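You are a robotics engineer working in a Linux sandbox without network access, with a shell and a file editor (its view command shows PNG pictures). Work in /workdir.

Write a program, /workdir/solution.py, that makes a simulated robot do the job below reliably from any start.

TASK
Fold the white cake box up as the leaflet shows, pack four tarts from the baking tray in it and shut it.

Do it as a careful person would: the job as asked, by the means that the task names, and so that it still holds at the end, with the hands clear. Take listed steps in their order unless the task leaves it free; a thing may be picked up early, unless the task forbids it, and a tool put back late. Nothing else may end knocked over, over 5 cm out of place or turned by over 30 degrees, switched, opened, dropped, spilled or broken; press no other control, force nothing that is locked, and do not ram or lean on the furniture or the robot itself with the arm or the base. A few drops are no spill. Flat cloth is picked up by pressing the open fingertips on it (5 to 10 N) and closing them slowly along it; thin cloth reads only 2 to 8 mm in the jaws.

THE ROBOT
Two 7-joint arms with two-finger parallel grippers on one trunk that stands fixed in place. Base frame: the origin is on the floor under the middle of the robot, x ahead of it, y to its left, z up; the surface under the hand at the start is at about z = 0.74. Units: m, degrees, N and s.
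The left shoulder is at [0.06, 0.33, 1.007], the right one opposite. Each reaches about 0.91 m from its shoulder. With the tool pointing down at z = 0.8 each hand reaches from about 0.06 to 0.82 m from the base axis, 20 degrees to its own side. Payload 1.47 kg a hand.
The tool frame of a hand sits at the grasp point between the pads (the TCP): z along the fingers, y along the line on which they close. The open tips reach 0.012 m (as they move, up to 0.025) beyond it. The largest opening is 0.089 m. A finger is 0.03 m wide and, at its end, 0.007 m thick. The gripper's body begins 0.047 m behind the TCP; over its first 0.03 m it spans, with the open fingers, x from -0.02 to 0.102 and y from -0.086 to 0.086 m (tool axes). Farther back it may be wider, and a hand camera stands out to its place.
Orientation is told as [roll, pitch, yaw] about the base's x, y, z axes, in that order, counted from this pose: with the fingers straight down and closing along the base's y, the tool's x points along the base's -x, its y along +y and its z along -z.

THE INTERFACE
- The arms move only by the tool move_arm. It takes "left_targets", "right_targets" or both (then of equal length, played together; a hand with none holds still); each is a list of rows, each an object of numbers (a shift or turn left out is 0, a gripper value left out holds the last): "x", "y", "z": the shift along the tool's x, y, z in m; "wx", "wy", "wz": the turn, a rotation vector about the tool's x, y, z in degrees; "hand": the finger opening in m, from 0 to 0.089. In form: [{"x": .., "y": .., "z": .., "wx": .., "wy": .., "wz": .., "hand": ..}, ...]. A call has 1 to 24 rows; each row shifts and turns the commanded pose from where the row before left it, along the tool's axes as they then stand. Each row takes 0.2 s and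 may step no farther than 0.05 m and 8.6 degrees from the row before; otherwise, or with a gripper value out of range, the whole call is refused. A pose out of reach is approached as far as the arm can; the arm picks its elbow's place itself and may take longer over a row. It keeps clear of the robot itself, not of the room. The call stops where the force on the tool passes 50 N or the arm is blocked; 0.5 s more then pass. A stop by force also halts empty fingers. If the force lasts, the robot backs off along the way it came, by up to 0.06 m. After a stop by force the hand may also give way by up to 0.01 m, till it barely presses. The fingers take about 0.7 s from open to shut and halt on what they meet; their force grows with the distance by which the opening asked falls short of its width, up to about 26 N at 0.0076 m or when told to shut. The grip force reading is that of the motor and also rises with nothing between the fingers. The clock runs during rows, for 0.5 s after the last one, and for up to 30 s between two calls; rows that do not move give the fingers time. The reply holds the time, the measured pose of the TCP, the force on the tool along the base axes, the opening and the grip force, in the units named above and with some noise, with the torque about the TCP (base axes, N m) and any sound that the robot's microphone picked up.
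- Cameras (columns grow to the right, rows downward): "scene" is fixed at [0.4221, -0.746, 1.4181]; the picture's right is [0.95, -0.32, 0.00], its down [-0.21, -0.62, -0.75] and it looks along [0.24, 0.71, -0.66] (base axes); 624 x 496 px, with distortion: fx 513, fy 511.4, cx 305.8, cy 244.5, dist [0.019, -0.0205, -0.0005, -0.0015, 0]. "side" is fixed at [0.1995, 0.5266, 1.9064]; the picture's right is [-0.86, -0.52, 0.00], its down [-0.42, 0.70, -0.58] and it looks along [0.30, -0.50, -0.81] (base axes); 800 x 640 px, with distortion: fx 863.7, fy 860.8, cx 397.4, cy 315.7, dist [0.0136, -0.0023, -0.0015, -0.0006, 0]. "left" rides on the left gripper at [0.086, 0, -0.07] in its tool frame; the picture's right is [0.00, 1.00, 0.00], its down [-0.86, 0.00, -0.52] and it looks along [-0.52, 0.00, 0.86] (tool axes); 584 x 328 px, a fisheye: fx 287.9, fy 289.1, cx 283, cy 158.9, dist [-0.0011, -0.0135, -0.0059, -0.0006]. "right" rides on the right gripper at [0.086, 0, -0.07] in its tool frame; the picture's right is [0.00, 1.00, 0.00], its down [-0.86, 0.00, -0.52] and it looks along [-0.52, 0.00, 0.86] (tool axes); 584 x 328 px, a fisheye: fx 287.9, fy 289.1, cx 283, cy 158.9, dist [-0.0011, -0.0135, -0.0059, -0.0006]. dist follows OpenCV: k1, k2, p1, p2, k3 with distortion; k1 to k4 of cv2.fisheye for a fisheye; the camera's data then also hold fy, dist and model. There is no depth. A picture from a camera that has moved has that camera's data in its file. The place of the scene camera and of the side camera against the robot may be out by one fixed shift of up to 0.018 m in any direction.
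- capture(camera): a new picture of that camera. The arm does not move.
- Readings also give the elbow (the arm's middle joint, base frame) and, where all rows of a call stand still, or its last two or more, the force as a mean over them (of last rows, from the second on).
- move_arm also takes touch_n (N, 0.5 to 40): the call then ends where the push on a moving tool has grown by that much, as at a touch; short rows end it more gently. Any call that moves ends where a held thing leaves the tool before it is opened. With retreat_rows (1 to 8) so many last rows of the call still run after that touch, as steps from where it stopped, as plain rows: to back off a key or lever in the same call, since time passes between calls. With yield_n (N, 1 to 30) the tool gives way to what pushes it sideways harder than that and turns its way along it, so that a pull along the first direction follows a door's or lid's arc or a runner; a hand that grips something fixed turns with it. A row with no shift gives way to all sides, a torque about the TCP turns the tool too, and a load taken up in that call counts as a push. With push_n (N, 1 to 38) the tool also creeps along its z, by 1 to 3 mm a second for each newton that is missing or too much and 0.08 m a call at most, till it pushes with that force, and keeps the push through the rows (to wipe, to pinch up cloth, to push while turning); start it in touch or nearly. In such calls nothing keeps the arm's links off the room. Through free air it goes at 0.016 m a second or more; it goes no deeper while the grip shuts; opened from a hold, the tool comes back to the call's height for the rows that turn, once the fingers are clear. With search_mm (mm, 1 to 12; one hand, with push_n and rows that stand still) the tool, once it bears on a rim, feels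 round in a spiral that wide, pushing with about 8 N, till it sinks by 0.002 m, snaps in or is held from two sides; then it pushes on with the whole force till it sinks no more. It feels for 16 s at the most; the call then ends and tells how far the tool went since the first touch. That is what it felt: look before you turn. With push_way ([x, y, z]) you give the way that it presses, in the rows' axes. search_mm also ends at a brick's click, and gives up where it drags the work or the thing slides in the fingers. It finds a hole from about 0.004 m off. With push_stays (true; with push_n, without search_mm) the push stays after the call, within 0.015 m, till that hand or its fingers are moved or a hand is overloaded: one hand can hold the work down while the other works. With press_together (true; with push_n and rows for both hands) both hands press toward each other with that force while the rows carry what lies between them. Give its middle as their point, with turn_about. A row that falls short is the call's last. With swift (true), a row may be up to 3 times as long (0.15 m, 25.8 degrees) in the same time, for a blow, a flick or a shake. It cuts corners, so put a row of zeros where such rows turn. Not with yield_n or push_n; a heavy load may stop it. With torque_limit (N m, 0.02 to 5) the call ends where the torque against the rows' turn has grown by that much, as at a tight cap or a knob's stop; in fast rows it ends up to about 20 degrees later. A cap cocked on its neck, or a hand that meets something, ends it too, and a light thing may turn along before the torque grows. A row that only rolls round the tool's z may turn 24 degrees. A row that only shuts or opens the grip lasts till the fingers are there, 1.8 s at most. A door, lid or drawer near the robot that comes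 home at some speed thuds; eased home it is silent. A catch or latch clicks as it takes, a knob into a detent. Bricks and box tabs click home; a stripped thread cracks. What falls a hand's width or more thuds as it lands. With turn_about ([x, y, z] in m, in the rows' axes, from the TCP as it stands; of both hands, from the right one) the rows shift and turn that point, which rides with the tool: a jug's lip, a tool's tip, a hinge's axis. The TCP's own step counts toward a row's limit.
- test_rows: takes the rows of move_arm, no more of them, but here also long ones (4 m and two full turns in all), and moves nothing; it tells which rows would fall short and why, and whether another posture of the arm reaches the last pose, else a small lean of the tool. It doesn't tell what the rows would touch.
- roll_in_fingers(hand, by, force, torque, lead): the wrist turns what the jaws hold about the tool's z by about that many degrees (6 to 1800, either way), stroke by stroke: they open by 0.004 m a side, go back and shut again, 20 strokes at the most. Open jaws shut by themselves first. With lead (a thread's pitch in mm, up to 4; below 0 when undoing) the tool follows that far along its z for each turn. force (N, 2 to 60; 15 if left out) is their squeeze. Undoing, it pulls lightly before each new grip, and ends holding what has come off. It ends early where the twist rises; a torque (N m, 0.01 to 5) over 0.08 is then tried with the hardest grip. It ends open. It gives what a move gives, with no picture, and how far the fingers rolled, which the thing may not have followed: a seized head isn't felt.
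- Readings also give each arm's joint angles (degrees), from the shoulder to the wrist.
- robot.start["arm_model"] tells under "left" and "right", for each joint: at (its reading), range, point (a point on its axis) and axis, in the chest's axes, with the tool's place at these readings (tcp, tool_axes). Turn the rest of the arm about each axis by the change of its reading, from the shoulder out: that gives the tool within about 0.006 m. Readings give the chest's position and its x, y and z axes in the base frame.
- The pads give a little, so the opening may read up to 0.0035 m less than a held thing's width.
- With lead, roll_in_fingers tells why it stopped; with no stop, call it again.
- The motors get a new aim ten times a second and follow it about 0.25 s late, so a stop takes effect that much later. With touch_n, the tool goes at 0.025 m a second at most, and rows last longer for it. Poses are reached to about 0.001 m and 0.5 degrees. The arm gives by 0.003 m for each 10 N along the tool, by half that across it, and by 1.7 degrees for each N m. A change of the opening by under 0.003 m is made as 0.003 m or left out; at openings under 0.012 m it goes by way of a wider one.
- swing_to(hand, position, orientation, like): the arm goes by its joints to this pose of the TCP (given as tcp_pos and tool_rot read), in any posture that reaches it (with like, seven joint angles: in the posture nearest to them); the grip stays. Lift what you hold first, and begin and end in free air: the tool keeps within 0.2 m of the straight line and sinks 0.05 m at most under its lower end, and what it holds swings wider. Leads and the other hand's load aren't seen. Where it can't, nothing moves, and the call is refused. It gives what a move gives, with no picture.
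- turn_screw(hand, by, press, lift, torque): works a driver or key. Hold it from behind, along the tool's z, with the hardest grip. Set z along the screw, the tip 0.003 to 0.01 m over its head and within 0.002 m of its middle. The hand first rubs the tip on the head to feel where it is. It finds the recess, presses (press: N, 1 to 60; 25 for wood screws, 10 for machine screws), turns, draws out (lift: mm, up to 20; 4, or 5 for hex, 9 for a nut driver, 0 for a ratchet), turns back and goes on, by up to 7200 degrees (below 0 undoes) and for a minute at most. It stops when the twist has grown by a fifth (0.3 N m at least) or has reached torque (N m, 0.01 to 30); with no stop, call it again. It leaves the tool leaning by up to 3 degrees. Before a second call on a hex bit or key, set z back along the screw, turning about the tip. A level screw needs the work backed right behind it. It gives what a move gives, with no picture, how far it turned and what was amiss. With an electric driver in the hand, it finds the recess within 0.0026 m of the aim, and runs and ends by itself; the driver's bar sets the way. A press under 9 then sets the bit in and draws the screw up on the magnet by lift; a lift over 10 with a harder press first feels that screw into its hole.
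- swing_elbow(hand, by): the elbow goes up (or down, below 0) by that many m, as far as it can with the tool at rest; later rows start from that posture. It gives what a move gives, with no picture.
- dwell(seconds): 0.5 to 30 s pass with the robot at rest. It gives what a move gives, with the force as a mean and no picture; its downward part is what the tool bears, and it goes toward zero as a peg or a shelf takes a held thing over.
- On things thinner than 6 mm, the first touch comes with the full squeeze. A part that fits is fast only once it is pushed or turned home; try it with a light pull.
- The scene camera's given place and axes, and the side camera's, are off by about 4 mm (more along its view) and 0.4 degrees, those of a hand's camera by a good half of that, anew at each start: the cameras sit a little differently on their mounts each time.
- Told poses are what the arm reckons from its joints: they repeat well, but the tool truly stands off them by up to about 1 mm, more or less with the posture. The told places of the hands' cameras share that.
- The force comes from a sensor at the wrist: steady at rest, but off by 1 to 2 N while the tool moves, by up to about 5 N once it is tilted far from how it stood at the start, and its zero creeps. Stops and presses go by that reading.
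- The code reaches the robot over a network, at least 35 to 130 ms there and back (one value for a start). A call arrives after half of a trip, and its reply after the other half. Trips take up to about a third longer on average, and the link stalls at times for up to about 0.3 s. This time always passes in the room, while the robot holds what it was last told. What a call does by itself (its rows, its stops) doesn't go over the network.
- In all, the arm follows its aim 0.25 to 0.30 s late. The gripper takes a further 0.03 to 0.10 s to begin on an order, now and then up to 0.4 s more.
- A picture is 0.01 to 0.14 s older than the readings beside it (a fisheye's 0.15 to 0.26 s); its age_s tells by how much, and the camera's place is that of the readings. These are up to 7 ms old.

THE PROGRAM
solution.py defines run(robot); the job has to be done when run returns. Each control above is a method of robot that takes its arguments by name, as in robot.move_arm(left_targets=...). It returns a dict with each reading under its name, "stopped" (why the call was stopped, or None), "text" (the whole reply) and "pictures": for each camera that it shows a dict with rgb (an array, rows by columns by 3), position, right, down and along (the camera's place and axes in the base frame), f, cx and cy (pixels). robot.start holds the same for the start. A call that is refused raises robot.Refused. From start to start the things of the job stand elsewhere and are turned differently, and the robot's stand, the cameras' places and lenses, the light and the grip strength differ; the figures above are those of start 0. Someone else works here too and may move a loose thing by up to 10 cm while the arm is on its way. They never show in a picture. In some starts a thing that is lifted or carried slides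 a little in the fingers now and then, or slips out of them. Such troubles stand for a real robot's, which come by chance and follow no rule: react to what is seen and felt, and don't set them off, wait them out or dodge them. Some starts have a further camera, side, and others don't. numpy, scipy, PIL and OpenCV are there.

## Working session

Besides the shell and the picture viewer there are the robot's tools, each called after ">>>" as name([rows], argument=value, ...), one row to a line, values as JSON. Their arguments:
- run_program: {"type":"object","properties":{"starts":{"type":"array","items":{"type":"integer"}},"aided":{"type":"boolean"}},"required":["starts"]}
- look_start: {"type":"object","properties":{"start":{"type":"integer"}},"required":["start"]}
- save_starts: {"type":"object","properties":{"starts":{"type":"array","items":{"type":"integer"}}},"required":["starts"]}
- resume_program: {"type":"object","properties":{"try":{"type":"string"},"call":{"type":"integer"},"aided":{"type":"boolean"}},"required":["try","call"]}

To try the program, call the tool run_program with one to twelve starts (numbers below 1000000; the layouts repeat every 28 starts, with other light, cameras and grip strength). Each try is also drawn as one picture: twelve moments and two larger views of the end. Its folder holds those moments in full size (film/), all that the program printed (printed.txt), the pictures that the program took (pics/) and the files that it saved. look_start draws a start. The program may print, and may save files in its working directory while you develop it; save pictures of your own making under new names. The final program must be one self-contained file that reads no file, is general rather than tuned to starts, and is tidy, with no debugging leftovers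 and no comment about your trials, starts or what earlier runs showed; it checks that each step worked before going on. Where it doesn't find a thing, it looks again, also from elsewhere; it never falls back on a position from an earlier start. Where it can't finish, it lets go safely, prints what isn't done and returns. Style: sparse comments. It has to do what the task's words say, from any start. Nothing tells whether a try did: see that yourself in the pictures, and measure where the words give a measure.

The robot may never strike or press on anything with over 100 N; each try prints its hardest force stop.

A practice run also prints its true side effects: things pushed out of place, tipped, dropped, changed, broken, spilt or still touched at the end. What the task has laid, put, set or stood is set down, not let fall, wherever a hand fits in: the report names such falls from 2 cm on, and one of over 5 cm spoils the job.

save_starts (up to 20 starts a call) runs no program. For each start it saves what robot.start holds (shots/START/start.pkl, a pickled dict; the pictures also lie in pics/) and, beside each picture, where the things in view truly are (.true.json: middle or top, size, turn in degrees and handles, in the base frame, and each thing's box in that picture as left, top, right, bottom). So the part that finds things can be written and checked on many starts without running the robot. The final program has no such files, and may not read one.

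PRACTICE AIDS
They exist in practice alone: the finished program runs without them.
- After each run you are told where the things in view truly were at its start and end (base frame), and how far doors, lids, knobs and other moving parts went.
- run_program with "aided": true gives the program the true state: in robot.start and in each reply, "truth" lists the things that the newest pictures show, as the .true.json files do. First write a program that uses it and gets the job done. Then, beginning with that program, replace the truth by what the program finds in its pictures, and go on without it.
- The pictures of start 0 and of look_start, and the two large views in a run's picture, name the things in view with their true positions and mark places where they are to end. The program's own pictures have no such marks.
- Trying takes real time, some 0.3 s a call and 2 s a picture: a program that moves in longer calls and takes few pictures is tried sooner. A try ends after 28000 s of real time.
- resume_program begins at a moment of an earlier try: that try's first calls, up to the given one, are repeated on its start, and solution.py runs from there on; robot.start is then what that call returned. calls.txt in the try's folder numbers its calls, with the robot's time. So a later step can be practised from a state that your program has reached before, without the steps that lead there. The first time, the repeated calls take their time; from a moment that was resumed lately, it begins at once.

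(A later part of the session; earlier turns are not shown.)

>>> run_program(starts=[3,9,16,5], aided=true)

```text
start 3: the program ran to its end; ended at 711 s after 434 calls; force stops 0; side effects: none; picture: runs/039_start3/film.png
truly, at the start (base frame, m): white cake box middle [0.623, -0.069, 0.745], turned -179.0 degrees; tart middle [0.56, 0.241, 0.761], turned -6.0 degrees; white cake box inside top [0.623, -0.07, 0.747], turned -179.0 degrees; tart middle [0.658, 0.322, 0.761], turned 114.0 degrees; tart middle [0.569, 0.331, 0.761], turned 34.0 degrees; tart middle [0.649, 0.232, 0.761], turned 74.0 degrees; white cake box right side middle [0.52, -0.071, 0.745], turned to 0.0 degrees (shut 90.0, open 0.0); white cake box right front ear middle [0.518, 0.04, 0.745], turned to -0.0 degrees (shut 90.0, open 0.0); white cake box right back ear middle [0.522, -0.178, 0.745], turned to 0.0 degrees (shut 90.0, open 0.0); baking tray middle [0.609, 0.281, 0.748], turned -6.0 degrees; white cake box front wall middle [0.621, 0.04, 0.745], turned to -0.0 degrees (shut 90.0, open 0.0); white cake box wall top middle [0.621, 0.065, 0.745], turned to -0.0 degrees (shut 90.0, open 0.0); white cake box inner wall middle [0.62, 0.089, 0.745], turned to 0.0 degrees (shut 90.0, open 0.0); white cake box back wall middle [0.625, -0.177, 0.745], turned to -0.0 degrees (shut 90.0, open 0.0); white cake box right lid wing middle [0.534, -0.284, 0.745], turned to 0.0 degrees (shut 90.0, open 0.0); white cake box left side middle [0.726, -0.067, 0.745], turned to 0.0 degrees (shut 90.0, open 0.0)
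truly, at the end (base frame, m): white cake box middle [0.456, -0.091, 0.745], turned 179.0 degrees; tart middle [0.422, -0.129, 0.76], turned -7.0 degrees; white cake box inside top [0.456, -0.093, 0.747], turned 179.0 degrees; tart middle [0.488, -0.127, 0.76], turned 73.0 degrees; tart middle [0.423, -0.06, 0.76], turned 34.0 degrees; tart middle [0.488, -0.062, 0.76], turned 114.0 degrees; white cake box wall top middle [0.457, -0.008, 0.789], turned to 83.5 degrees (shut 90.0, open 0.0); white cake box inner wall middle [0.457, -0.012, 0.768], turned to 95.6 degrees (shut 90.0, open 0.0); white cake box lid flap middle [0.457, -0.016, 0.768], turned to 85.5 degrees (shut 90.0, open 0.0); white cake box front wall middle [0.457, -0.005, 0.767], turned to 89.3 degrees (shut 90.0, open 0.0); white cake box back wall middle [0.455, -0.179, 0.767], turned to 87.1 degrees (shut 90.0, open 0.0); white cake box right front ear middle [0.402, -0.007, 0.767], turned to 89.5 degrees (shut 90.0, open 0.0); white cake box left front ear middle [0.512, -0.009, 0.767], turned to 89.5 degrees (shut 90.0, open 0.0); white cake box lid middle [0.456, -0.098, 0.787], turned to 93.9 degrees (shut 90.0, open 0.0); white cake box left back ear middle [0.512, -0.176, 0.767], turned to 89.3 degrees (shut 90.0, open 0.0); white cake box right back ear middle [0.397, -0.174, 0.767], turned to 89.3 degrees (shut 90.0, open 0.0)
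truly, parts that move: white cake box right side turns from 90 (shut) to 0 (open) degrees: 0 at the start, 0 to 138.5 on the way, 89.3 at the end; white cake box right front ear turns from 90 (shut) to 0 (open) degrees: -0 at the start, -8 to 152.2 on the way, 89.5 at the end; white cake box right back ear turns from 90 (shut) to 0 (open) degrees: 0 at the start, -8 to 169.9 on the way, 89.3 at the end; white cake box front wall turns from 90 (shut) to 0 (open) degrees: -0 at the start, -0 to 90.7 on the way, 89.3 at the end; white cake box wall top turns from 90 (shut) to 0 (open) degrees: -0 at the start, -0 to 98.1 on the way, 83.5 at the end; white cake box inner wall turns from 90 (shut) to 0 (open) degrees: 0 at the start, 0 to 108.1 on the way, 95.6 at the end; white cake box back wall turns from 90 (shut) to 0 (open) degrees: -0 at the start, -2 to 90.6 on the way, 87.1 at the end; white cake box right lid wing turns from 90 (shut) to 0 (open) degrees: 0 at the start, 0 to 172 on the way, 91.6 at the end

start 9: the program ran to its end; ended at 645 s after 400 calls; force stops 0; side effects: none; picture: runs/039_start9/film.png
truly, at the start (base frame, m): white cake box middle [0.714, -0.209, 0.75], turned 159.0 degrees; tart middle [0.668, 0.115, 0.765], turned -179.0 degrees; white cake box inside top [0.714, -0.211, 0.751], turned 159.0 degrees; tart middle [0.599, 0.172, 0.765], turned -99.0 degrees; tart middle [0.656, 0.242, 0.765], turned -139.0 degrees; tart middle [0.725, 0.185, 0.765], turned 141.0 degrees; baking tray middle [0.662, 0.179, 0.752], turned 141.0 degrees; white cake box right side middle [0.618, -0.173, 0.75], turned to 0.0 degrees (shut 90.0, open 0.0); white cake box right back ear middle [0.58, -0.274, 0.75], turned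 to 0.0 degrees (shut 90.0, open 0.0); white cake box right front ear middle [0.657, -0.07, 0.75], turned to -0.0 degrees (shut 90.0, open 0.0)
truly, at the end (base frame, m): white cake box middle [0.456, -0.103, 0.75], turned 179.0 degrees; tart middle [0.424, -0.139, 0.764], turned -100.0 degrees; white cake box inside top [0.456, -0.105, 0.751], turned 179.0 degrees; tart middle [0.489, -0.141, 0.764], turned 179.0 degrees; tart middle [0.423, -0.074, 0.764], turned -139.0 degrees; tart middle [0.491, -0.073, 0.764], turned 141.0 degrees; white cake box wall top middle [0.457, -0.02, 0.794], turned to 80.3 degrees (shut 90.0, open 0.0); white cake box lid flap middle [0.457, -0.028, 0.775], turned to 86.4 degrees (shut 90.0, open 0.0); white cake box inner wall middle [0.457, -0.023, 0.773], turned to 98.6 degrees (shut 90.0, open 0.0); white cake box front wall middle [0.457, -0.016, 0.772], turned to 89.4 degrees (shut 90.0, open 0.0); white cake box back wall middle [0.456, -0.191, 0.772], turned to 87.1 degrees (shut 90.0, open 0.0); white cake box right front ear middle [0.402, -0.019, 0.772], turned to 89.5 degrees (shut 90.0, open 0.0); white cake box left front ear middle [0.512, -0.02, 0.772], turned to 89.5 degrees (shut 90.0, open 0.0); white cake box lid middle [0.456, -0.11, 0.793], turned to 93.1 degrees (shut 90.0, open 0.0); white cake box right back ear middle [0.398, -0.186, 0.772], turned to 89.5 degrees (shut 90.0, open 0.0); white cake box left back ear middle [0.513, -0.187, 0.772], turned to 89.5 degrees (shut 90.0, open 0.0)
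truly, parts that move: white cake box right side turns from 90 (shut) to 0 (open) degrees: 0 at the start, 0 to 139.1 on the way, 89.1 at the end; white cake box right back ear turns from 90 (shut) to 0 (open) degrees: 0 at the start, -9.4 to 172 on the way, 89.5 at the end; white cake box right front ear turns from 90 (shut) to 0 (open) degrees: -0 at the start, -9.4 to 149.4 on the way, 89.5 at the end; white cake box right lid wing turns from 90 (shut) to 0 (open) degrees: 0 at the start, 0 to 172 on the way, 91 at the end; white cake box back wall turns from 90 (shut) to 0 (open) degrees: -0 at the start, -3 to 90.6 on the way, 87.1 at the end; white cake box lid turns from 90 (shut) to 0 (open) degrees: 0 at the start, -1.9 to 93.1 on the way, 93.1 at the end; white cake box front wall turns from 90 (shut) to 0 (open) degrees: -0 at the start, -0 to 90.6 on the way, 89.4 at the end; white cake box lid flap turns from 90 (shut) to 0 (open) degrees: 0 at the start, 0 to 104.8 on the way, 86.4 at the end

start 16: the program ran to its end; ended at 734 s after 457 calls; force stops 0; side effects: none; picture: runs/039_start16/film.png
truly, at the start (base frame, m): white cake box middle [0.618, -0.151, 0.747], turned 163.0 degrees; tart middle [0.659, 0.171, 0.763], turned 128.0 degrees; white cake box inside top [0.618, -0.153, 0.749], turned 163.0 degrees; tart middle [0.751, 0.258, 0.763], turned 168.0 degrees; tart middle [0.749, 0.168, 0.763], turned 88.0 degrees; tart middle [0.661, 0.261, 0.763], turned -152.0 degrees; white cake box right side middle [0.52, -0.121, 0.747], turned to 0.0 degrees (shut 90.0, open 0.0); white cake box right back ear middle [0.488, -0.224, 0.747], turned to 0.0 degrees (shut 90.0, open 0.0); white cake box right front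 ear middle [0.552, -0.015, 0.747], turned to -0.0 degrees (shut 90.0, open 0.0); white cake box back wall middle [0.586, -0.254, 0.747], turned to -0.0 degrees (shut 90.0, open 0.0); white cake box right lid wing middle [0.466, -0.328, 0.747], turned to 0.0 degrees (shut 90.0, open 0.0); white cake box front wall middle [0.65, -0.047, 0.747], turned to -0.0 degrees (shut 90.0, open 0.0); white cake box lid middle [0.556, -0.353, 0.747], turned to 0.0 degrees (shut 90.0, open 0.0); white cake box wall top middle [0.657, -0.024, 0.747], turned to -0.0 degrees (shut 90.0, open 0.0); white cake box inner wall middle [0.665, 0.0, 0.747], turned to 0.0 degrees (shut 90.0, open 0.0); white cake box left side middle [0.717, -0.181, 0.747], turned to 0.0 degrees (shut 90.0, open 0.0)
truly, at the end (base frame, m): white cake box middle [0.457, -0.092, 0.747], turned 179.0 degrees; tart middle [0.421, -0.127, 0.762], turned 118.0 degrees; white cake box inside top [0.457, -0.094, 0.749], turned 179.0 degrees; tart middle [0.489, -0.13, 0.762], turned -153.0 degrees; tart middle [0.422, -0.062, 0.762], turned 88.0 degrees; tart middle [0.491, -0.062, 0.762], turned 169.0 degrees; white cake box wall top middle [0.459, -0.009, 0.791], turned to 83.4 degrees (shut 90.0, open 0.0); white cake box inner wall middle [0.459, -0.012, 0.77], turned to 95.9 degrees (shut 90.0, open 0.0); white cake box lid flap middle [0.459, -0.017, 0.77], turned to 85.4 degrees (shut 90.0, open 0.0); white cake box front wall middle [0.459, -0.005, 0.769], turned to 89.4 degrees (shut 90.0, open 0.0); white cake box back wall middle [0.456, -0.18, 0.769], turned to 87.1 degrees (shut 90.0, open 0.0); white cake box left front ear middle [0.513, -0.01, 0.769], turned to 89.5 degrees (shut 90.0, open 0.0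); white cake box right front ear middle [0.404, -0.008, 0.769], turned to 89.5 degrees (shut 90.0, open 0.0); white cake box lid middle [0.457, -0.099, 0.789], turned to 93.8 degrees (shut 90.0, open 0.0); white cake box right back ear middle [0.398, -0.175, 0.769], turned to 89.3 degrees (shut 90.0, open 0.0); white cake box left back ear middle [0.513, -0.177, 0.769], turned to 89.3 degrees (shut 90.0, open 0.0)
truly, parts that move: white cake box right side turns from 90 (shut) to 0 (open) degrees: 0 at the start, 0 to 136.7 on the way, 89.2 at the end; white cake box right back ear turns from 90 (shut) to 0 (open) degrees: 0 at the start, -4.5 to 169.7 on the way, 89.3 at the end; white cake box right front ear turns from 90 (shut) to 0 (open) degrees: -0 at the start, -4.6 to 147.3 on the way, 89.5 at the end; white cake box back wall turns from 90 (shut) to 0 (open) degrees: -0 at the start, -1.9 to 90.6 on the way, 87.1 at the end; white cake box right lid wing turns from 90 (shut) to 0 (open) degrees: 0 at the start, -0.1 to 172 on the way, 90.5 at the end; white cake box front wall turns from 90 (shut) to 0 (open) degrees: -0 at the start, -0 to 90.6 on the way, 89.4 at the end; white cake box lid turns from 90 (shut) to 0 (open) degrees: 0 at the start, -2.7 to 93.9 on the way, 93.8 at the end; white cake box wall top turns from 90 (shut) to 0 (open) degrees: -0 at the start, -0 to 98.7 on the way, 83.4 at the end

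start 5: the program ran to its end; ended at 745 s after 473 calls; force stops 0; side effects: none; picture: runs/039_start5/film.png
truly, at the start (base frame, m): white cake box middle [0.655, -0.297, 0.732], turned -173.0 degrees; tart middle [0.76, 0.067, 0.747], turned 63.0 degrees; white cake box inside top [0.655, -0.299, 0.733], turned -173.0 degrees; tart middle [0.685, 0.019, 0.747], turned 23.0 degrees; tart middle [0.712, 0.143, 0.747], turned -17.0 degrees; tart middle [0.636, 0.094, 0.747], turned -57.0 degrees; white cake box right front ear middle [0.539, -0.201, 0.732], turned to -0.0 degrees (shut 90.0, open 0.0); white cake box right side middle [0.552, -0.31, 0.732], turned to 0.0 degrees (shut 90.0, open 0.0); white cake box inner wall middle [0.635, -0.141, 0.732], turned to 0.0 degrees (shut 90.0, open 0.0); white cake box wall top middle [0.638, -0.165, 0.732], turned to -0.0 degrees (shut 90.0, open 0.0); white cake box front wall middle [0.641, -0.19, 0.732], turned to -0.0 degrees (shut 90.0, open 0.0); baking tray middle [0.698, 0.081, 0.734], turned -57.0 degrees; white cake box right back ear middle [0.566, -0.417, 0.732], turned to 0.0 degrees (shut 90.0, open 0.0); white cake box left front ear middle [0.743, -0.175, 0.732], turned to -0.0 degrees (shut 90.0, open 0.0); white cake box back wall middle [0.668, -0.405, 0.732], turned to -0.0 degrees (shut 90.0, open 0.0); yellow napkin middle [0.715, 0.337, 0.746], its own corners [[0.603, 0.39, 0.734], [0.632, 0.301, 0.731], [0.764, 0.236, 0.733], [0.751, 0.392, 0.734]], 33% lying open
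truly, at the end (base frame, m): white cake box middle [0.457, -0.094, 0.732], turned 179.0 degrees; tart middle [0.424, -0.129, 0.746], turned -58.0 degrees; white cake box inside top [0.457, -0.095, 0.733], turned 179.0 degrees; tart middle [0.488, -0.131, 0.746], turned 22.0 degrees; tart middle [0.423, -0.065, 0.746], turned -18.0 degrees; tart middle [0.488, -0.062, 0.746], turned 63.0 degrees; white cake box wall top middle [0.458, -0.01, 0.775], turned to 84.5 degrees (shut 90.0, open 0.0); white cake box lid flap middle [0.458, -0.018, 0.755], turned to 85.7 degrees (shut 90.0, open 0.0); white cake box inner wall middle [0.458, -0.014, 0.754], turned to 94.5 degrees (shut 90.0, open 0.0); white cake box front wall middle [0.458, -0.007, 0.753], turned to 89.3 degrees (shut 90.0, open 0.0); white cake box back wall middle [0.456, -0.181, 0.753], turned to 87.1 degrees (shut 90.0, open 0.0); white cake box right front ear middle [0.403, -0.01, 0.753], turned to 89.5 degrees (shut 90.0, open 0.0); white cake box left front ear middle [0.512, -0.011, 0.753], turned to 89.5 degrees (shut 90.0, open 0.0); white cake box lid middle [0.457, -0.101, 0.773], turned to 93.8 degrees (shut 90.0, open 0.0); white cake box right back ear middle [0.399, -0.177, 0.753], turned to 89.3 degrees (shut 90.0, open 0.0); white cake box left back ear middle [0.514, -0.178, 0.753], turned to 89.3 degrees (shut 90.0, open 0.0)
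truly, parts that move: white cake box right front ear turns from 90 (shut) to 0 (open) degrees: -0 at the start, -5.5 to 145.7 on the way, 89.5 at the end; white cake box right side turns from 90 (shut) to 0 (open) degrees: 0 at the start, 0 to 137.3 on the way, 89.2 at the end; white cake box inner wall turns from 90 (shut) to 0 (open) degrees: 0 at the start, 0 to 108.3 on the way, 94.5 at the end; white cake box wall top turns from 90 (shut) to 0 (open) degrees: -0 at the start, -0 to 98.4 on the way, 84.5 at the end; white cake box front wall turns from 90 (shut) to 0 (open) degrees: -0 at the start, -0 to 90.6 on the way, 89.3 at the end; white cake box right back ear turns from 90 (shut) to 0 (open) degrees: 0 at the start, -5.4 to 171.8 on the way, 89.3 at the end; white cake box left front ear turns from 90 (shut) to 0 (open) degrees: -0 at the start, -0.2 to 145 on the way, 89.5 at the end; white cake box back wall turns from 90 (shut) to 0 (open) degrees: -0 at the start, -1.9 to 90.6 on the way, 87.1 at the end
```

```bash
cd /workdir && ./L 039 'Trouble|!|DONE|Error|== .*(front wall|back wall|wing|tart|lid)'
```

```text
#### 039_start16 02:09:31 calls 457
== 131 212s fold up the front wall
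== 159 257s roll the front wall over and lock it
   ! 198 heard: click, click
== 203 320s fold up the back wall
== 217 346s fold the wings and the flap
== 250 412s crease the wings
== 276 462s pack four tarts
   ! 288 stopped in row 5 (left hand): the held thing left the tool
   ! 289 stopped in row 1 (left hand): the held thing left the tool
   ! 327 stopped in row 5 (left hand): the held thing left the tool
   ! 328 stopped in row 1 (left hand): the held thing left the tool
== 383 612s shut the lid
Trouble with "shut the lid": the lid does not lie shut.
== 422 677s shut the lid
Trouble with "shut the lid": the lid does not lie shut.
#### 039_start3 02:09:31 calls 434
== 132 212s fold up the front wall
== 160 258s roll the front wall over and lock it
   ! 184 stopped in row 3 (right hand): the held thing left the tool
   ! 186 stopped in row 4 (left hand): the held thing left the tool
   ! 200 heard: click, click
== 205 324s fold up the back wall
== 219 351s fold the wings and the flap
== 253 417s crease the wings
== 279 469s pack four tarts
== 362 588s shut the lid
Trouble with "shut the lid": the lid does not lie shut.
== 400 653s shut the lid
DONE 711s
#### 039_start5 02:09:31 calls 473
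== 133 208s fold up the front wall
== 161 252s roll the front wall over and lock it
   ! 184 stopped in row 4 (left hand): the held thing left the tool
   ! 201 heard: click, click
== 206 315s fold up the back wall
== 220 343s fold the wings and the flap
== 254 409s crease the wings
== 280 460s pack four tarts
== 399 620s shut the lid
Trouble with "shut the lid": the lid does not lie shut.
== 438 687s shut the lid
Trouble with "shut the lid": the lid does not lie shut.
#### 039_start9 02:09:31 calls 400
== 133 214s fold up the front wall
== 161 258s roll the front wall over and lock it
   ! 189 stopped in row 2 (left hand): the held thing left the tool
   ! 201 heard: click, click
== 206 320s fold up the back wall
== 220 346s fold the wings and the flap
== 253 412s crease the wings
== 280 463s pack four tarts
   ! 311 stopped in row 5 (left hand): the held thing left the tool
   ! 331 stopped in row 5 (left hand): the held thing left the tool
== 365 582s shut the lid
DONE 645s
```

```bash
cd /workdir && sed -n '/up the front wall/,$p' runs/039_start5/log.txt | cut -c1-170
```

```text
== 133 208s fold up the front wall
137   fit q0.97 (481,-209,181) err(-1.6,-1.2,0.3,-0.1) rs~71/69 rbe~89/89 lbe~89/86
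139 grip L(73,-440,262)F(0,0,0) R(84,-45,17)F(-1,-1,3)w2.7 box(-1,-1,-0) lbe=86 rs=80 
140 tipped R(84,-66,42)F(1,1,7)w3.2 box(-0,-22,-0,42) bw=-2 fw=42 
146   fit q0.97 (481,-207,181) err(-1.5,-0.4,0.3,-0.0) fw~17/17 rs~75/74
149   fit q0.97 (481,-207,181) err(-1.1,-0.2,0.3,-0.1)
152 hold L(-0,-157,78)F(0,0,0)w80.4 R(1,36,7)F(2,-1,21) box(-1,-0,-0) bw=0 fw=17 rs=74 
153 rest L(-0,-152,20)F(0,0,0)w80.4 box(-1,-0,-0) 
154 up L(1,-137,42)F(0,0,0)w80.4 box(-1,-0,-0) 
156 up L(1,-52,76)F(0,-2,2)w80.8 box(-1,-0,-0) fw=89 iw=3 lfe=89 rfe=89 rs=70 wt=4 
161   fit q0.98 (481,-208,181) err(0.0,-0.8,0.3,-0.1) fw~43/42 rs~71/70
== 161 252s roll the front wall over and lock it
164   fit q0.98 (481,-208,181) err(0.0,-1.0,0.3,-0.1)
167 pin L(0,-187,105)F(0,0,0) R(-2,88,38)F(0,0,5)w90.7 box(-1,-1,-0) fw=36 lfe=75 ls=82 rs=86 wt=1 
169   fit q0.97 (481,-208,181) err(-1.0,-0.8,0.3,-0.1) fw~37/36 rs~87/86 ls~82/82
171 roll L(-0,-122,79)F(-0,-1,0) R(-1,88,30)F(1,-1,7)w91.1 box(-1,-1,-0) fw=69 lfe=88 ls=90 rs=92 
172 roll L(-1,-60,64)F(-0,-1,4) box(-1,-1,-0) fw=91 iw=13 wt=48 
173 roll L(-1,-52,22)F(-1,4,4) box(-1,-1,-0) fw=89 iw=36 wt=98 
175 off L(-1,-127,119)F(0,0,0)w65.9 box(-1,-1,-0) fw=50 iw=15 ls=92 wt=50 
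177   fit q0.92 (481,-208,181) err(-1.5,-0.8,0.3,-0.3) fw~49/50 wt~42/50 iw~28/15 rs~94/92 ls~91/92 lfe~75/88
179 pinch L(0,-78,56)F(-0,-1,0)w66.4 box(-1,-1,-0) fw=66 
180 pinch L(0,-65,58)F(0,-3,0)w66.4 box(-1,-1,-0) fw=87 
181 pinch L(0,-74,49)F(-0,-2,0)w38.0 box(-1,1,-0) lbe=88 rbe=92 wt=52 
182 pinch L(1,-70,43)F(1,-0,1)w38.0 box(-1,1,-0) iw=19 wt=70 
183 pinch L(0,-70,34)F(0,-0,2)w37.6 box(-1,1,-0) iw=28 wt=86 
   ! 184 stopped in row 4 (left hand): the held thing left the tool
185 pinch L(-0,-71,22)F(0,1,5)w32.3 box(-1,1,-0) fw=90 iw=34 wt=98 
187 freed R(-3,88,79)F(0,-0,0)w88.8 box(-1,1,-0) lbe=86 rbe=89 
188 pinch L(-1,-77,12)F(-0,0,7)w26.5 box(-1,0,-0) iw=57 
189 pinch box(-2,-2,-0) iw=61 ls=90 rs=90 wt=95 
190 pinch L(-1,-80,13)F(0,0,3)w19.9 box(-2,-2,-0) iw=74 wt=88 
191 pinch L(0,-83,13)F(0,0,1)w18.1 box(-1,-3,-0) iw=82 wt=83 
192 pinch box(-1,-3,-0) iw=101 ls=88 rs=88 wt=72 
193 shut box(-1,1,-0) iw=108 
198   fit q0.98 (482,-208,181) err(-0.2,-0.3,0.3,-0.0) fw~89/90 wt~86/76 iw~93/102 rs~88/88 rfe~89/90 lfe~89/90
   ! 201 heard: click, click
201 press L(0,-82,46)F(1,-1,16) box(-0,-0,-0) iw=96 lfe=91 wt=83 
206   fit q1.00 (481,-209,181) err(-0.5,-0.5,0.3,-0.1)
206 locked L(-0,-82,110)F(0,-0,-0) R(-2,87,111)F(0,-0,0)w88.8 box(-1,-1,-0)  2
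== 206 315s fold up the back wall
210   fit q0.99 (482,-208,181) err(-0.5,-0.2,0.3,-0.2)
212 grip L(72,-439,260)F(0,0,-0) R(0,-83,15)F(0,-0,0)w9.7 box(-0,-0,1) 
220   fit q0.93 (459,-111,180) err(0.5,0.4,0.3,0.2) bw~30/28
== 220 343s fold the wings and the flap
223   fit q0.96 (458,-111,180) err(0.2,0.2,0.3,0.1)
227 hold L(-0,-35,8)F(0,1,18) R(-60,199,221)F(0,0,0) box(-1,0,0) bw=28 
229   fit q0.95 (459,-112,180) err(-0.2,-0.7,0.3,0.2)
233 grip R(102,236,78)F(-1,-1,0)w2.7 box(-0,-1,0) 
234 bent R(73,226,100)F(1,-0,-0)w3.2 box(-0,-1,0) l=-2 lf=-15 rlw=99 
239 grip R(-101,236,79)F(1,1,0)w2.7 box(-0,-1,0) lf=-3 
240 bent R(-73,226,99)F(-1,1,2)w3.2 box(-0,-1,0) llw=99 
245 grip R(0,279,100)F(-0,-1,0)w2.7 box(-0,-1,0) lf=-0 
246 bent R(-0,262,104)F(1,0,1)w2.7 box(-0,-1,0) llw=49 l=1 lf=103 
254   fit q0.90 (458,-110,180) err(0.3,-0.5,0.3,0.2) bw~25 l~4 lf~43/51 rlw~49 llw~50
== 254 409s crease the wings
258   fit q0.93 (457,-110,180) err(-0.8,-0.3,0.3,0.2) l~1/-0 lf~51/51
264 hold L(0,191,3)F(-1,3,21) R(131,252,194)F(-0,0,0) box(-1,9,0,25) bw=25 lf=51 rlw=49 
266 wing R(55,251,20)F(3,-1,2) box(-1,9,0,25) rlw=149 
267 over R(51,251,9)F(3,-2,15) box(-1,9,0,25) rlw=172 
270 wing R(-57,252,22)F(-4,-0,2) box(-1,9,0,25) llw=148 rlw=92 
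271 over R(-54,252,10)F(3,-1,11) box(-1,9,0,25) llw=172 
280   fit q0.89 (455,-104,180) err(-0.7,1.6,0.3,0.4) bw~17 l~11 lf~37/51 rlw~93 llw~90/91
280 creased L(-2,6,170)F(0,1,-0) R(-136,258,203)F(0,0,0) box(-1,2,0) llw=91 
== 280 460s pack four tarts
284   fit q0.98 (456,-105,180) err(0.1,1.3,0.3,0.3) l~7 lf~44/51
285 packed L(2,-10,134)F(-0,0,0)w65.9 R(-60,200,230)F(0,0,0) box(0,1,0)  []
298 holds L(33,-156,66)F(0,0,-0)w47.7 box(0,1,0) l=-1  2.15 1.6
300   fit q0.98 (456,-105,180) err(-0.4,0.6,0.3,0.2) bw~20 l~5/-1 lf~47/51
302 set L(32,35,12)F(-0,0,0)w47.7 box(-0,1,0) 
307   fit q0.99 (456,-105,180) err(-0.2,0.7,0.3,0.3)
308 packed L(0,-10,135)F(0,0,0)w66.8 box(-0,1,0)  [[32.0, 34.0]]
319 holds L(-227,-126,66)F(0,0,-0)w47.7 box(-0,1,0)  2.25 2.6
321   fit q0.99 (456,-106,180) err(-0.3,0.1,0.3,0.3)
323 set L(-31,36,11)F(0,0,-0)w47.7 box(-0,0,0) 
328   fit q0.99 (456,-106,180) err(-0.2,0.3,0.3,0.3)
329 packed L(1,-9,135)F(0,0,-0)w64.5 box(-0,0,0)  [[-32.0, 35.0], [31.0, 34.0]]
341 holds L(32,-157,66)F(0,0,-0)w48.1 box(-0,0,0)  2.17 2.4
343   fit q0.98 (456,-106,180) err(-0.3,0.1,0.3,0.2)
345 set L(32,-31,11)F(0,0,-0)w48.1 box(-0,0,0) 
350   fit q0.99 (456,-106,180) err(-0.4,-0.2,0.3,0.3)
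351 packed L(-1,-10,134)F(0,0,0)w65.5 box(-0,-0,0)  [[34.0, -30.0], [-31.0, 35.0], [32.0, 33.0]]
363   fit q0.99 (456,-105,180) err(-0.0,0.5,0.3,0.3) l~1
364 packed box(-0,1,0)  [[34.0, -29.0], [-31.0, 35.0], [32.0, 34.0]]
376   fit q0.99 (456,-106,180) err(-0.3,0.0,0.3,0.3)
377 packed box(-0,0,0)  [[34.0, -29.0], [-31.0, 35.0], [32.0, 34.0]]
389 holds L(-33,-157,66)F(0,1,-0)w47.7 box(-0,0,0)  2.09 1.8
391   fit q0.98 (456,-106,180) err(-0.0,0.0,0.3,0.2)
393 set L(-33,-32,12)F(0,0,-1)w47.7 box(-0,0,0) 
398   fit q0.99 (456,-106,180) err(-0.3,-0.5,0.3,0.3) lf~51/51
399 packed L(1,-11,135)F(0,0,-0)w65.9 box(-0,-0,0)  [[34.0, -30.0], [-32.0, 35.0], [-30.0, -33.0], [31.0, 33.0]]
== 399 620s shut the lid
402   fit q0.80 (455,-106,180) err(-0.6,-0.3,0.3,0.3) bw~30 lf~38/51 rlw~103/92
405 hold L(-1,-82,47)F(3,-1,10) R(0,308,72)F(0,-0,0) box(-1,1,0) 
407 lid R(1,40,112)F(0,2,1) box(-1,1,0) bw=91 l=39 
410 lid L(0,-153,175)F(0,1,-0) R(0,39,75)F(0,0,2) box(-1,-2,0) lbe=90 l=57 
412   fit q0.73 (456,-105,180) err(0.0,-1.0,0.3,0.4) bw~93/91 l~53/57 lf~38/51 rlw~102/92
414 take L(1,-58,104)F(-0,1,0)w48.1 box(0,-1,0) l=65 
417 flap L(0,-57,95)F(-0,-0,0)w45.1 R(1,103,29)F(0,1,1) box(-1,-1,0) l=68 lf=60 
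418 flap L(0,-56,90)F(-1,-2,1)w41.6 box(0,0,0) lf=78 
419 flap L(0,-55,87)F(0,-4,1)w37.2 box(0,-1,0) l=70 lf=94 
420 flap L(-0,-55,81)F(1,-5,1)w35.3 R(1,103,29)F(0,6,2) box(0,-1,0) l=73 lf=102 
421 flap L(-0,-57,69)F(0,-4,1)w35.3 box(-1,-1,0) l=77 lf=107 
422 flap L(-0,-58,56)F(1,-4,3)w34.9 box(-1,-1,0) l=83 
423 home box(-1,-2,0) bw=87 l=85 lf=98 
424 home L(0,-64,53)F(1,1,1)w40.7 R(0,101,29)F(0,0,1) box(-1,-5,0) l=87 lf=90 
425 home L(0,-69,52)F(1,1,1)w45.1 box(-1,-5,0) l=90 
426 home L(-0,-67,46)F(0,-0,3)w42.4 box(-1,-5,0) l=92 lf=87 
427 press L(0,-67,46)F(4,-2,10)w42.8 box(-1,-5,0) 
434   fit q0.96 (457,-101,180) err(0.0,0.1,0.3,0.2) bw~88/87 l~86/93 lf~87/86
434 shut L(1,-106,200)F(0,0,-0) R(1,114,200)F(-0,0,1) box(0,0,0)  45.550025189983785
Trouble with "shut the lid": the lid does not lie shut.
434 trouble box(0,0,0) 
== 438 687s shut the lid
441   fit q0.69 (456,-101,180) err(-1.0,0.5,0.3,0.3) bw~2 l~84/93 rlw~105/91 llw~85/91
444 hold L(-1,-83,46)F(2,-1,10) R(-1,199,133)F(-0,-0,1) box(-1,0,0) 
445 lid R(-1,41,111)F(0,0,1) box(-1,0,0) 
448 lid L(0,-153,175)F(0,0,-0) R(-1,41,74)F(-0,0,1) box(-1,0,0) 
450   fit q0.67 (456,-102,180) err(-0.9,-1.0,0.3,0.4) bw~89/87 l~54/93 rlw~105/91 llw~82/91
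452 take L(0,-54,97)F(0,0,0)w39.3 box(-1,-1,0) 
455 flap L(-0,-58,95)F(-0,0,-0)w44.1 R(-1,102,29)F(0,1,1) box(-1,-3,0) 
456 flap L(0,-56,90)F(0,0,0)w40.7 box(-1,-4,0) 
457 flap L(-0,-54,86)F(0,0,0)w38.0 box(-1,-4,0) 
458 flap L(-0,-53,82)F(-0,0,0)w34.9 R(-0,100,28)F(-0,1,1) box(-1,-6,0) 
459 flap L(0,-55,68)F(-0,0,0)w34.9 box(-1,-6,0) 
460 flap L(-0,-57,56)F(2,-0,5)w34.9 box(-1,-6,0) 
461 home L(-0,-60,52)F(0,0,-0)w35.3 box(-1,-6,0) 
462 home L(-0,-66,53)F(0,0,0)w41.6 box(-1,-9,0) 
463 home L(-0,-69,52)F(0,0,-0)w44.3 box(-1,-9,0) 
464 home L(-0,-68,47)F(1,-1,3)w41.6 box(-1,-8,-1) 
465 press L(-0,-67,46)F(5,-2,10)w42.4 box(-1,-8,-1) 
472   fit q0.96 (457,-94,179) err(-0.1,-0.3,0.3,-0.4) l~86/94
472 shut L(1,-102,201)F(0,0,-0) R(0,118,201)F(-0,0,1) box(-0,-0,-0)  45.849735684086795
Trouble with "shut the lid": the lid does not lie shut.
472 trouble box(-0,-0,-0) 
```

View /workdir/runs/039_start9/film.png

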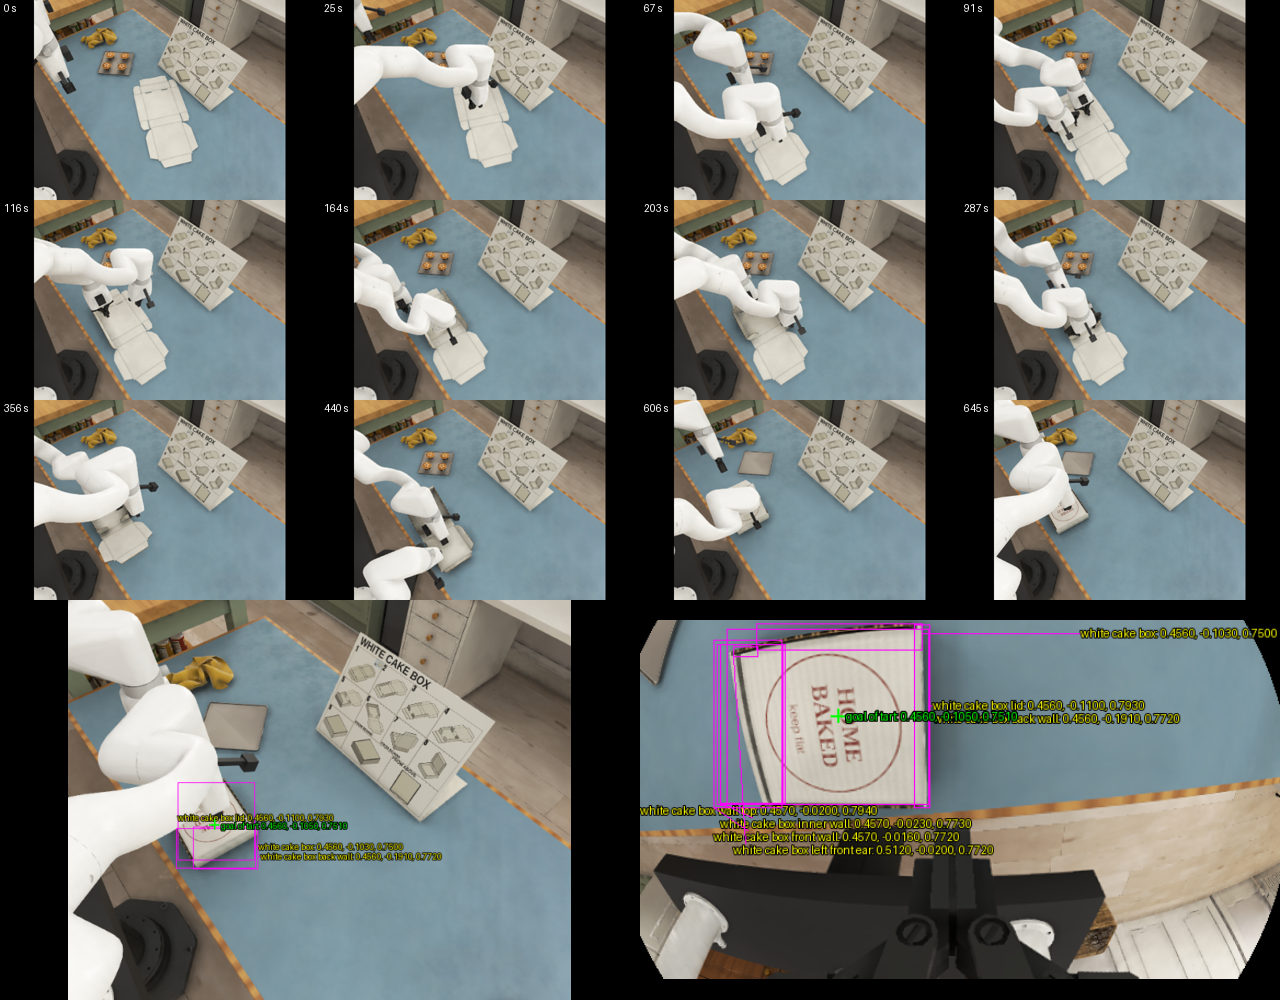

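```bash
cd /workdir && sed -n '/pack four/,/shut the/p' runs/039_start16/log.txt | grep -v fit | cut -c1-170;  sed -n '/pack four/,/shut the/p' runs/039_start9/log.txt | grep -v fit | cut -c1-170; sed -n '352,362p' runs/039_start5/calls.txt; grep -h -E "^[0-9]+ (press|shut|tipped|lid|take)" runs/039_start{3,9,16}/log.txt | cut -c1-130 | grep -E "press|tipped"; ls runs/039_start5/pics | tail -90 | grep png | tr '\n' ' '
```

```text
== 276 462s pack four tarts
281 packed L(1,-10,135)F(0,0,0)w65.7 R(-59,200,229)F(-0,1,0) box(-0,0,1)  []
   ! 288 stopped in row 5 (left hand): the held thing left the tool
   ! 289 stopped in row 1 (left hand): the held thing left the tool
291 holds L(34,-157,66)F(0,0,0)w46.5 box(-0,0,1) l=-1  0.74 0.0
291 set box(-0,0,1) 
297 packed L(1,-9,135)F(0,0,0)w66.3 box(-0,0,1)  []
308 holds L(33,-157,66)F(0,0,0)w47.1 box(-0,0,1)  2.27 3.2
312 set L(33,34,11)F(0,0,0)w47.1 box(-0,0,1) 
318 packed L(0,-10,134)F(0,0,0)w64.5 box(-0,0,1)  [[36.0, 34.0]]
   ! 327 stopped in row 5 (left hand): the held thing left the tool
   ! 328 stopped in row 1 (left hand): the held thing left the tool
331 holds L(-33,-156,66)F(0,0,-0)w47.7 box(-0,0,1)  2.23 3.6
335 set L(-34,35,13)F(-0,0,1)w47.7 box(0,-0,1) 
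341 packed L(-0,-11,135)F(0,0,0)w66.0 box(-0,-0,1)  [[-32.0, 35.0], [36.0, 33.0]]
353 holds L(33,-157,65)F(0,0,0)w47.1 box(-0,-0,1)  2.36 3.2
357 set L(34,-31,11)F(0,0,0)w47.1 box(-0,-0,1) 
363 packed L(0,-10,134)F(0,0,0)w65.7 box(0,-0,1)  [[-32.0, 36.0], [36.0, -30.0], [35.0, 34.0]]
373 holds L(-34,-158,65)F(0,0,0)w47.1 box(0,-0,1)  2.36 3.4
377 set L(-33,-32,11)F(0,0,0)w47.1 box(-0,0,1) 
383 packed L(-0,-11,134)F(0,0,0)w66.9 box(-0,0,1)  [[-32.0, 36.0], [-32.0, -32.0], [37.0, -30.0], [35.0, 34.0]]
== 383 612s shut the lid
== 280 463s pack four tarts
285 packed L(2,-10,134)F(-1,-0,0)w65.5 R(-58,201,229)F(-0,-0,-0) box(1,1,0)  []
294 holds L(33,-156,66)F(-1,0,0)w48.1 box(1,1,0)  2.15 2.9
298 set L(32,35,11)F(-1,0,1)w48.1 box(1,1,0) 
304 packed L(-1,-10,134)F(-1,0,0)w66.3 box(1,1,0)  [[31.0, 35.0]]
   ! 311 stopped in row 5 (left hand): the held thing left the tool
314 holds L(-33,-156,66)F(-1,-0,-0)w47.6 box(1,1,0)  2.14 3.0
318 set L(-34,35,12)F(-1,-0,0)w47.6 box(1,1,0) 
324 packed L(-0,-10,134)F(-1,-0,0)w66.0 box(1,1,0)  [[-33.0, 36.0], [31.0, 35.0]]
   ! 331 stopped in row 5 (left hand): the held thing left the tool
335 holds L(34,-156,66)F(-1,-0,0)w46.8 box(1,1,0)  2.25 3.5
339 set L(34,-30,13)F(-1,-0,0)w46.8 box(1,1,0) 
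345 packed L(-0,-10,135)F(-1,-0,0)w65.5 box(1,2,0)  [[-32.0, 37.0], [35.0, -29.0], [32.0, 35.0]]
355 holds L(-33,-156,66)F(-1,-0,-0)w46.0 box(1,2,0)  2.19 4.0
359 set L(-34,-30,11)F(-1,0,0)w46.0 box(1,1,0) 
365 packed L(0,-9,134)F(-1,-0,0)w64.5 box(1,2,0)  [[-32.0, 37.0], [34.0, -28.0], [32.0, 35.0], [-33.0, -30.0]]
== 365 582s shut the lid
352 558.5 s move_arm
353 558.6 s capture
354 560.7 s move_arm
355 560.9 s capture
356 563.9 s move_arm
357 564.0 s capture
358 565.3 s move_arm
359 568.0 s move_arm
360 569.4 s move_arm
361 572.4 s move_arm
362 572.4 s capture
139 tipped R(84,-66,42)F(2,3,9)w3.2 box(0,-22,-1,42) bw=-2 fw=42 
200 press L(-1,-82,46)F(0,0,16) box(-0,-1,-0) iw=97 wt=82 
389 press L(-0,-67,46)F(3,-1,10)w41.6 box(0,-5,-0) 
427 press L(-0,-67,46)F(3,0,10)w42.8 box(-0,-11,0) 
140 tipped R(83,-67,42)F(1,1,7)w2.9 box(-0,-23,-1,42) bw=-2 fw=42 
201 press L(-1,-81,47)F(-0,-1,17) box(-0,-1,1) iw=98 wt=81 
393 press L(-1,-67,46)F(1,-1,9)w41.6 box(-1,-4,-1) 
138 tipped R(83,-66,41)F(-0,1,5)w3.3 box(-1,-21,-1,42) bw=-2 fw=42 
198 press L(-0,-82,46)F(2,-1,16) box(-2,-1,-0) iw=96 wt=82 
411 press L(-1,-68,45)F(3,-2,10)w42.9 box(-0,-4,-0) 
449 press L(-1,-68,45)F(3,-2,10)w43.2 box(-0,-11,-0) 
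374_left.png 376_left.png 378_left.png 380_left.png 386_left.png 387_left.png 388_right.png 395_left.png 396_right.png 397_left.png 399_left.png 401_left.png 403_left.png 408_left.png 409_right.png 410_left.png 412_left.png 414_left.png 416_left.png 422_left.png 423_right.png 424_left.png 426_left.png 428_left.png 430_left.png 436_left.png 437_left.png 438_right.png 445_left.png 446_right.png 447_left.png 449_left.png 450_right.png 459_left.png 460_right.png 482_left.png 483_right.png 484_scene.png 489_left.png 490_right.png 498_left.png 499_right.png 521_left.png 522_right.png 523_scene.png 
```

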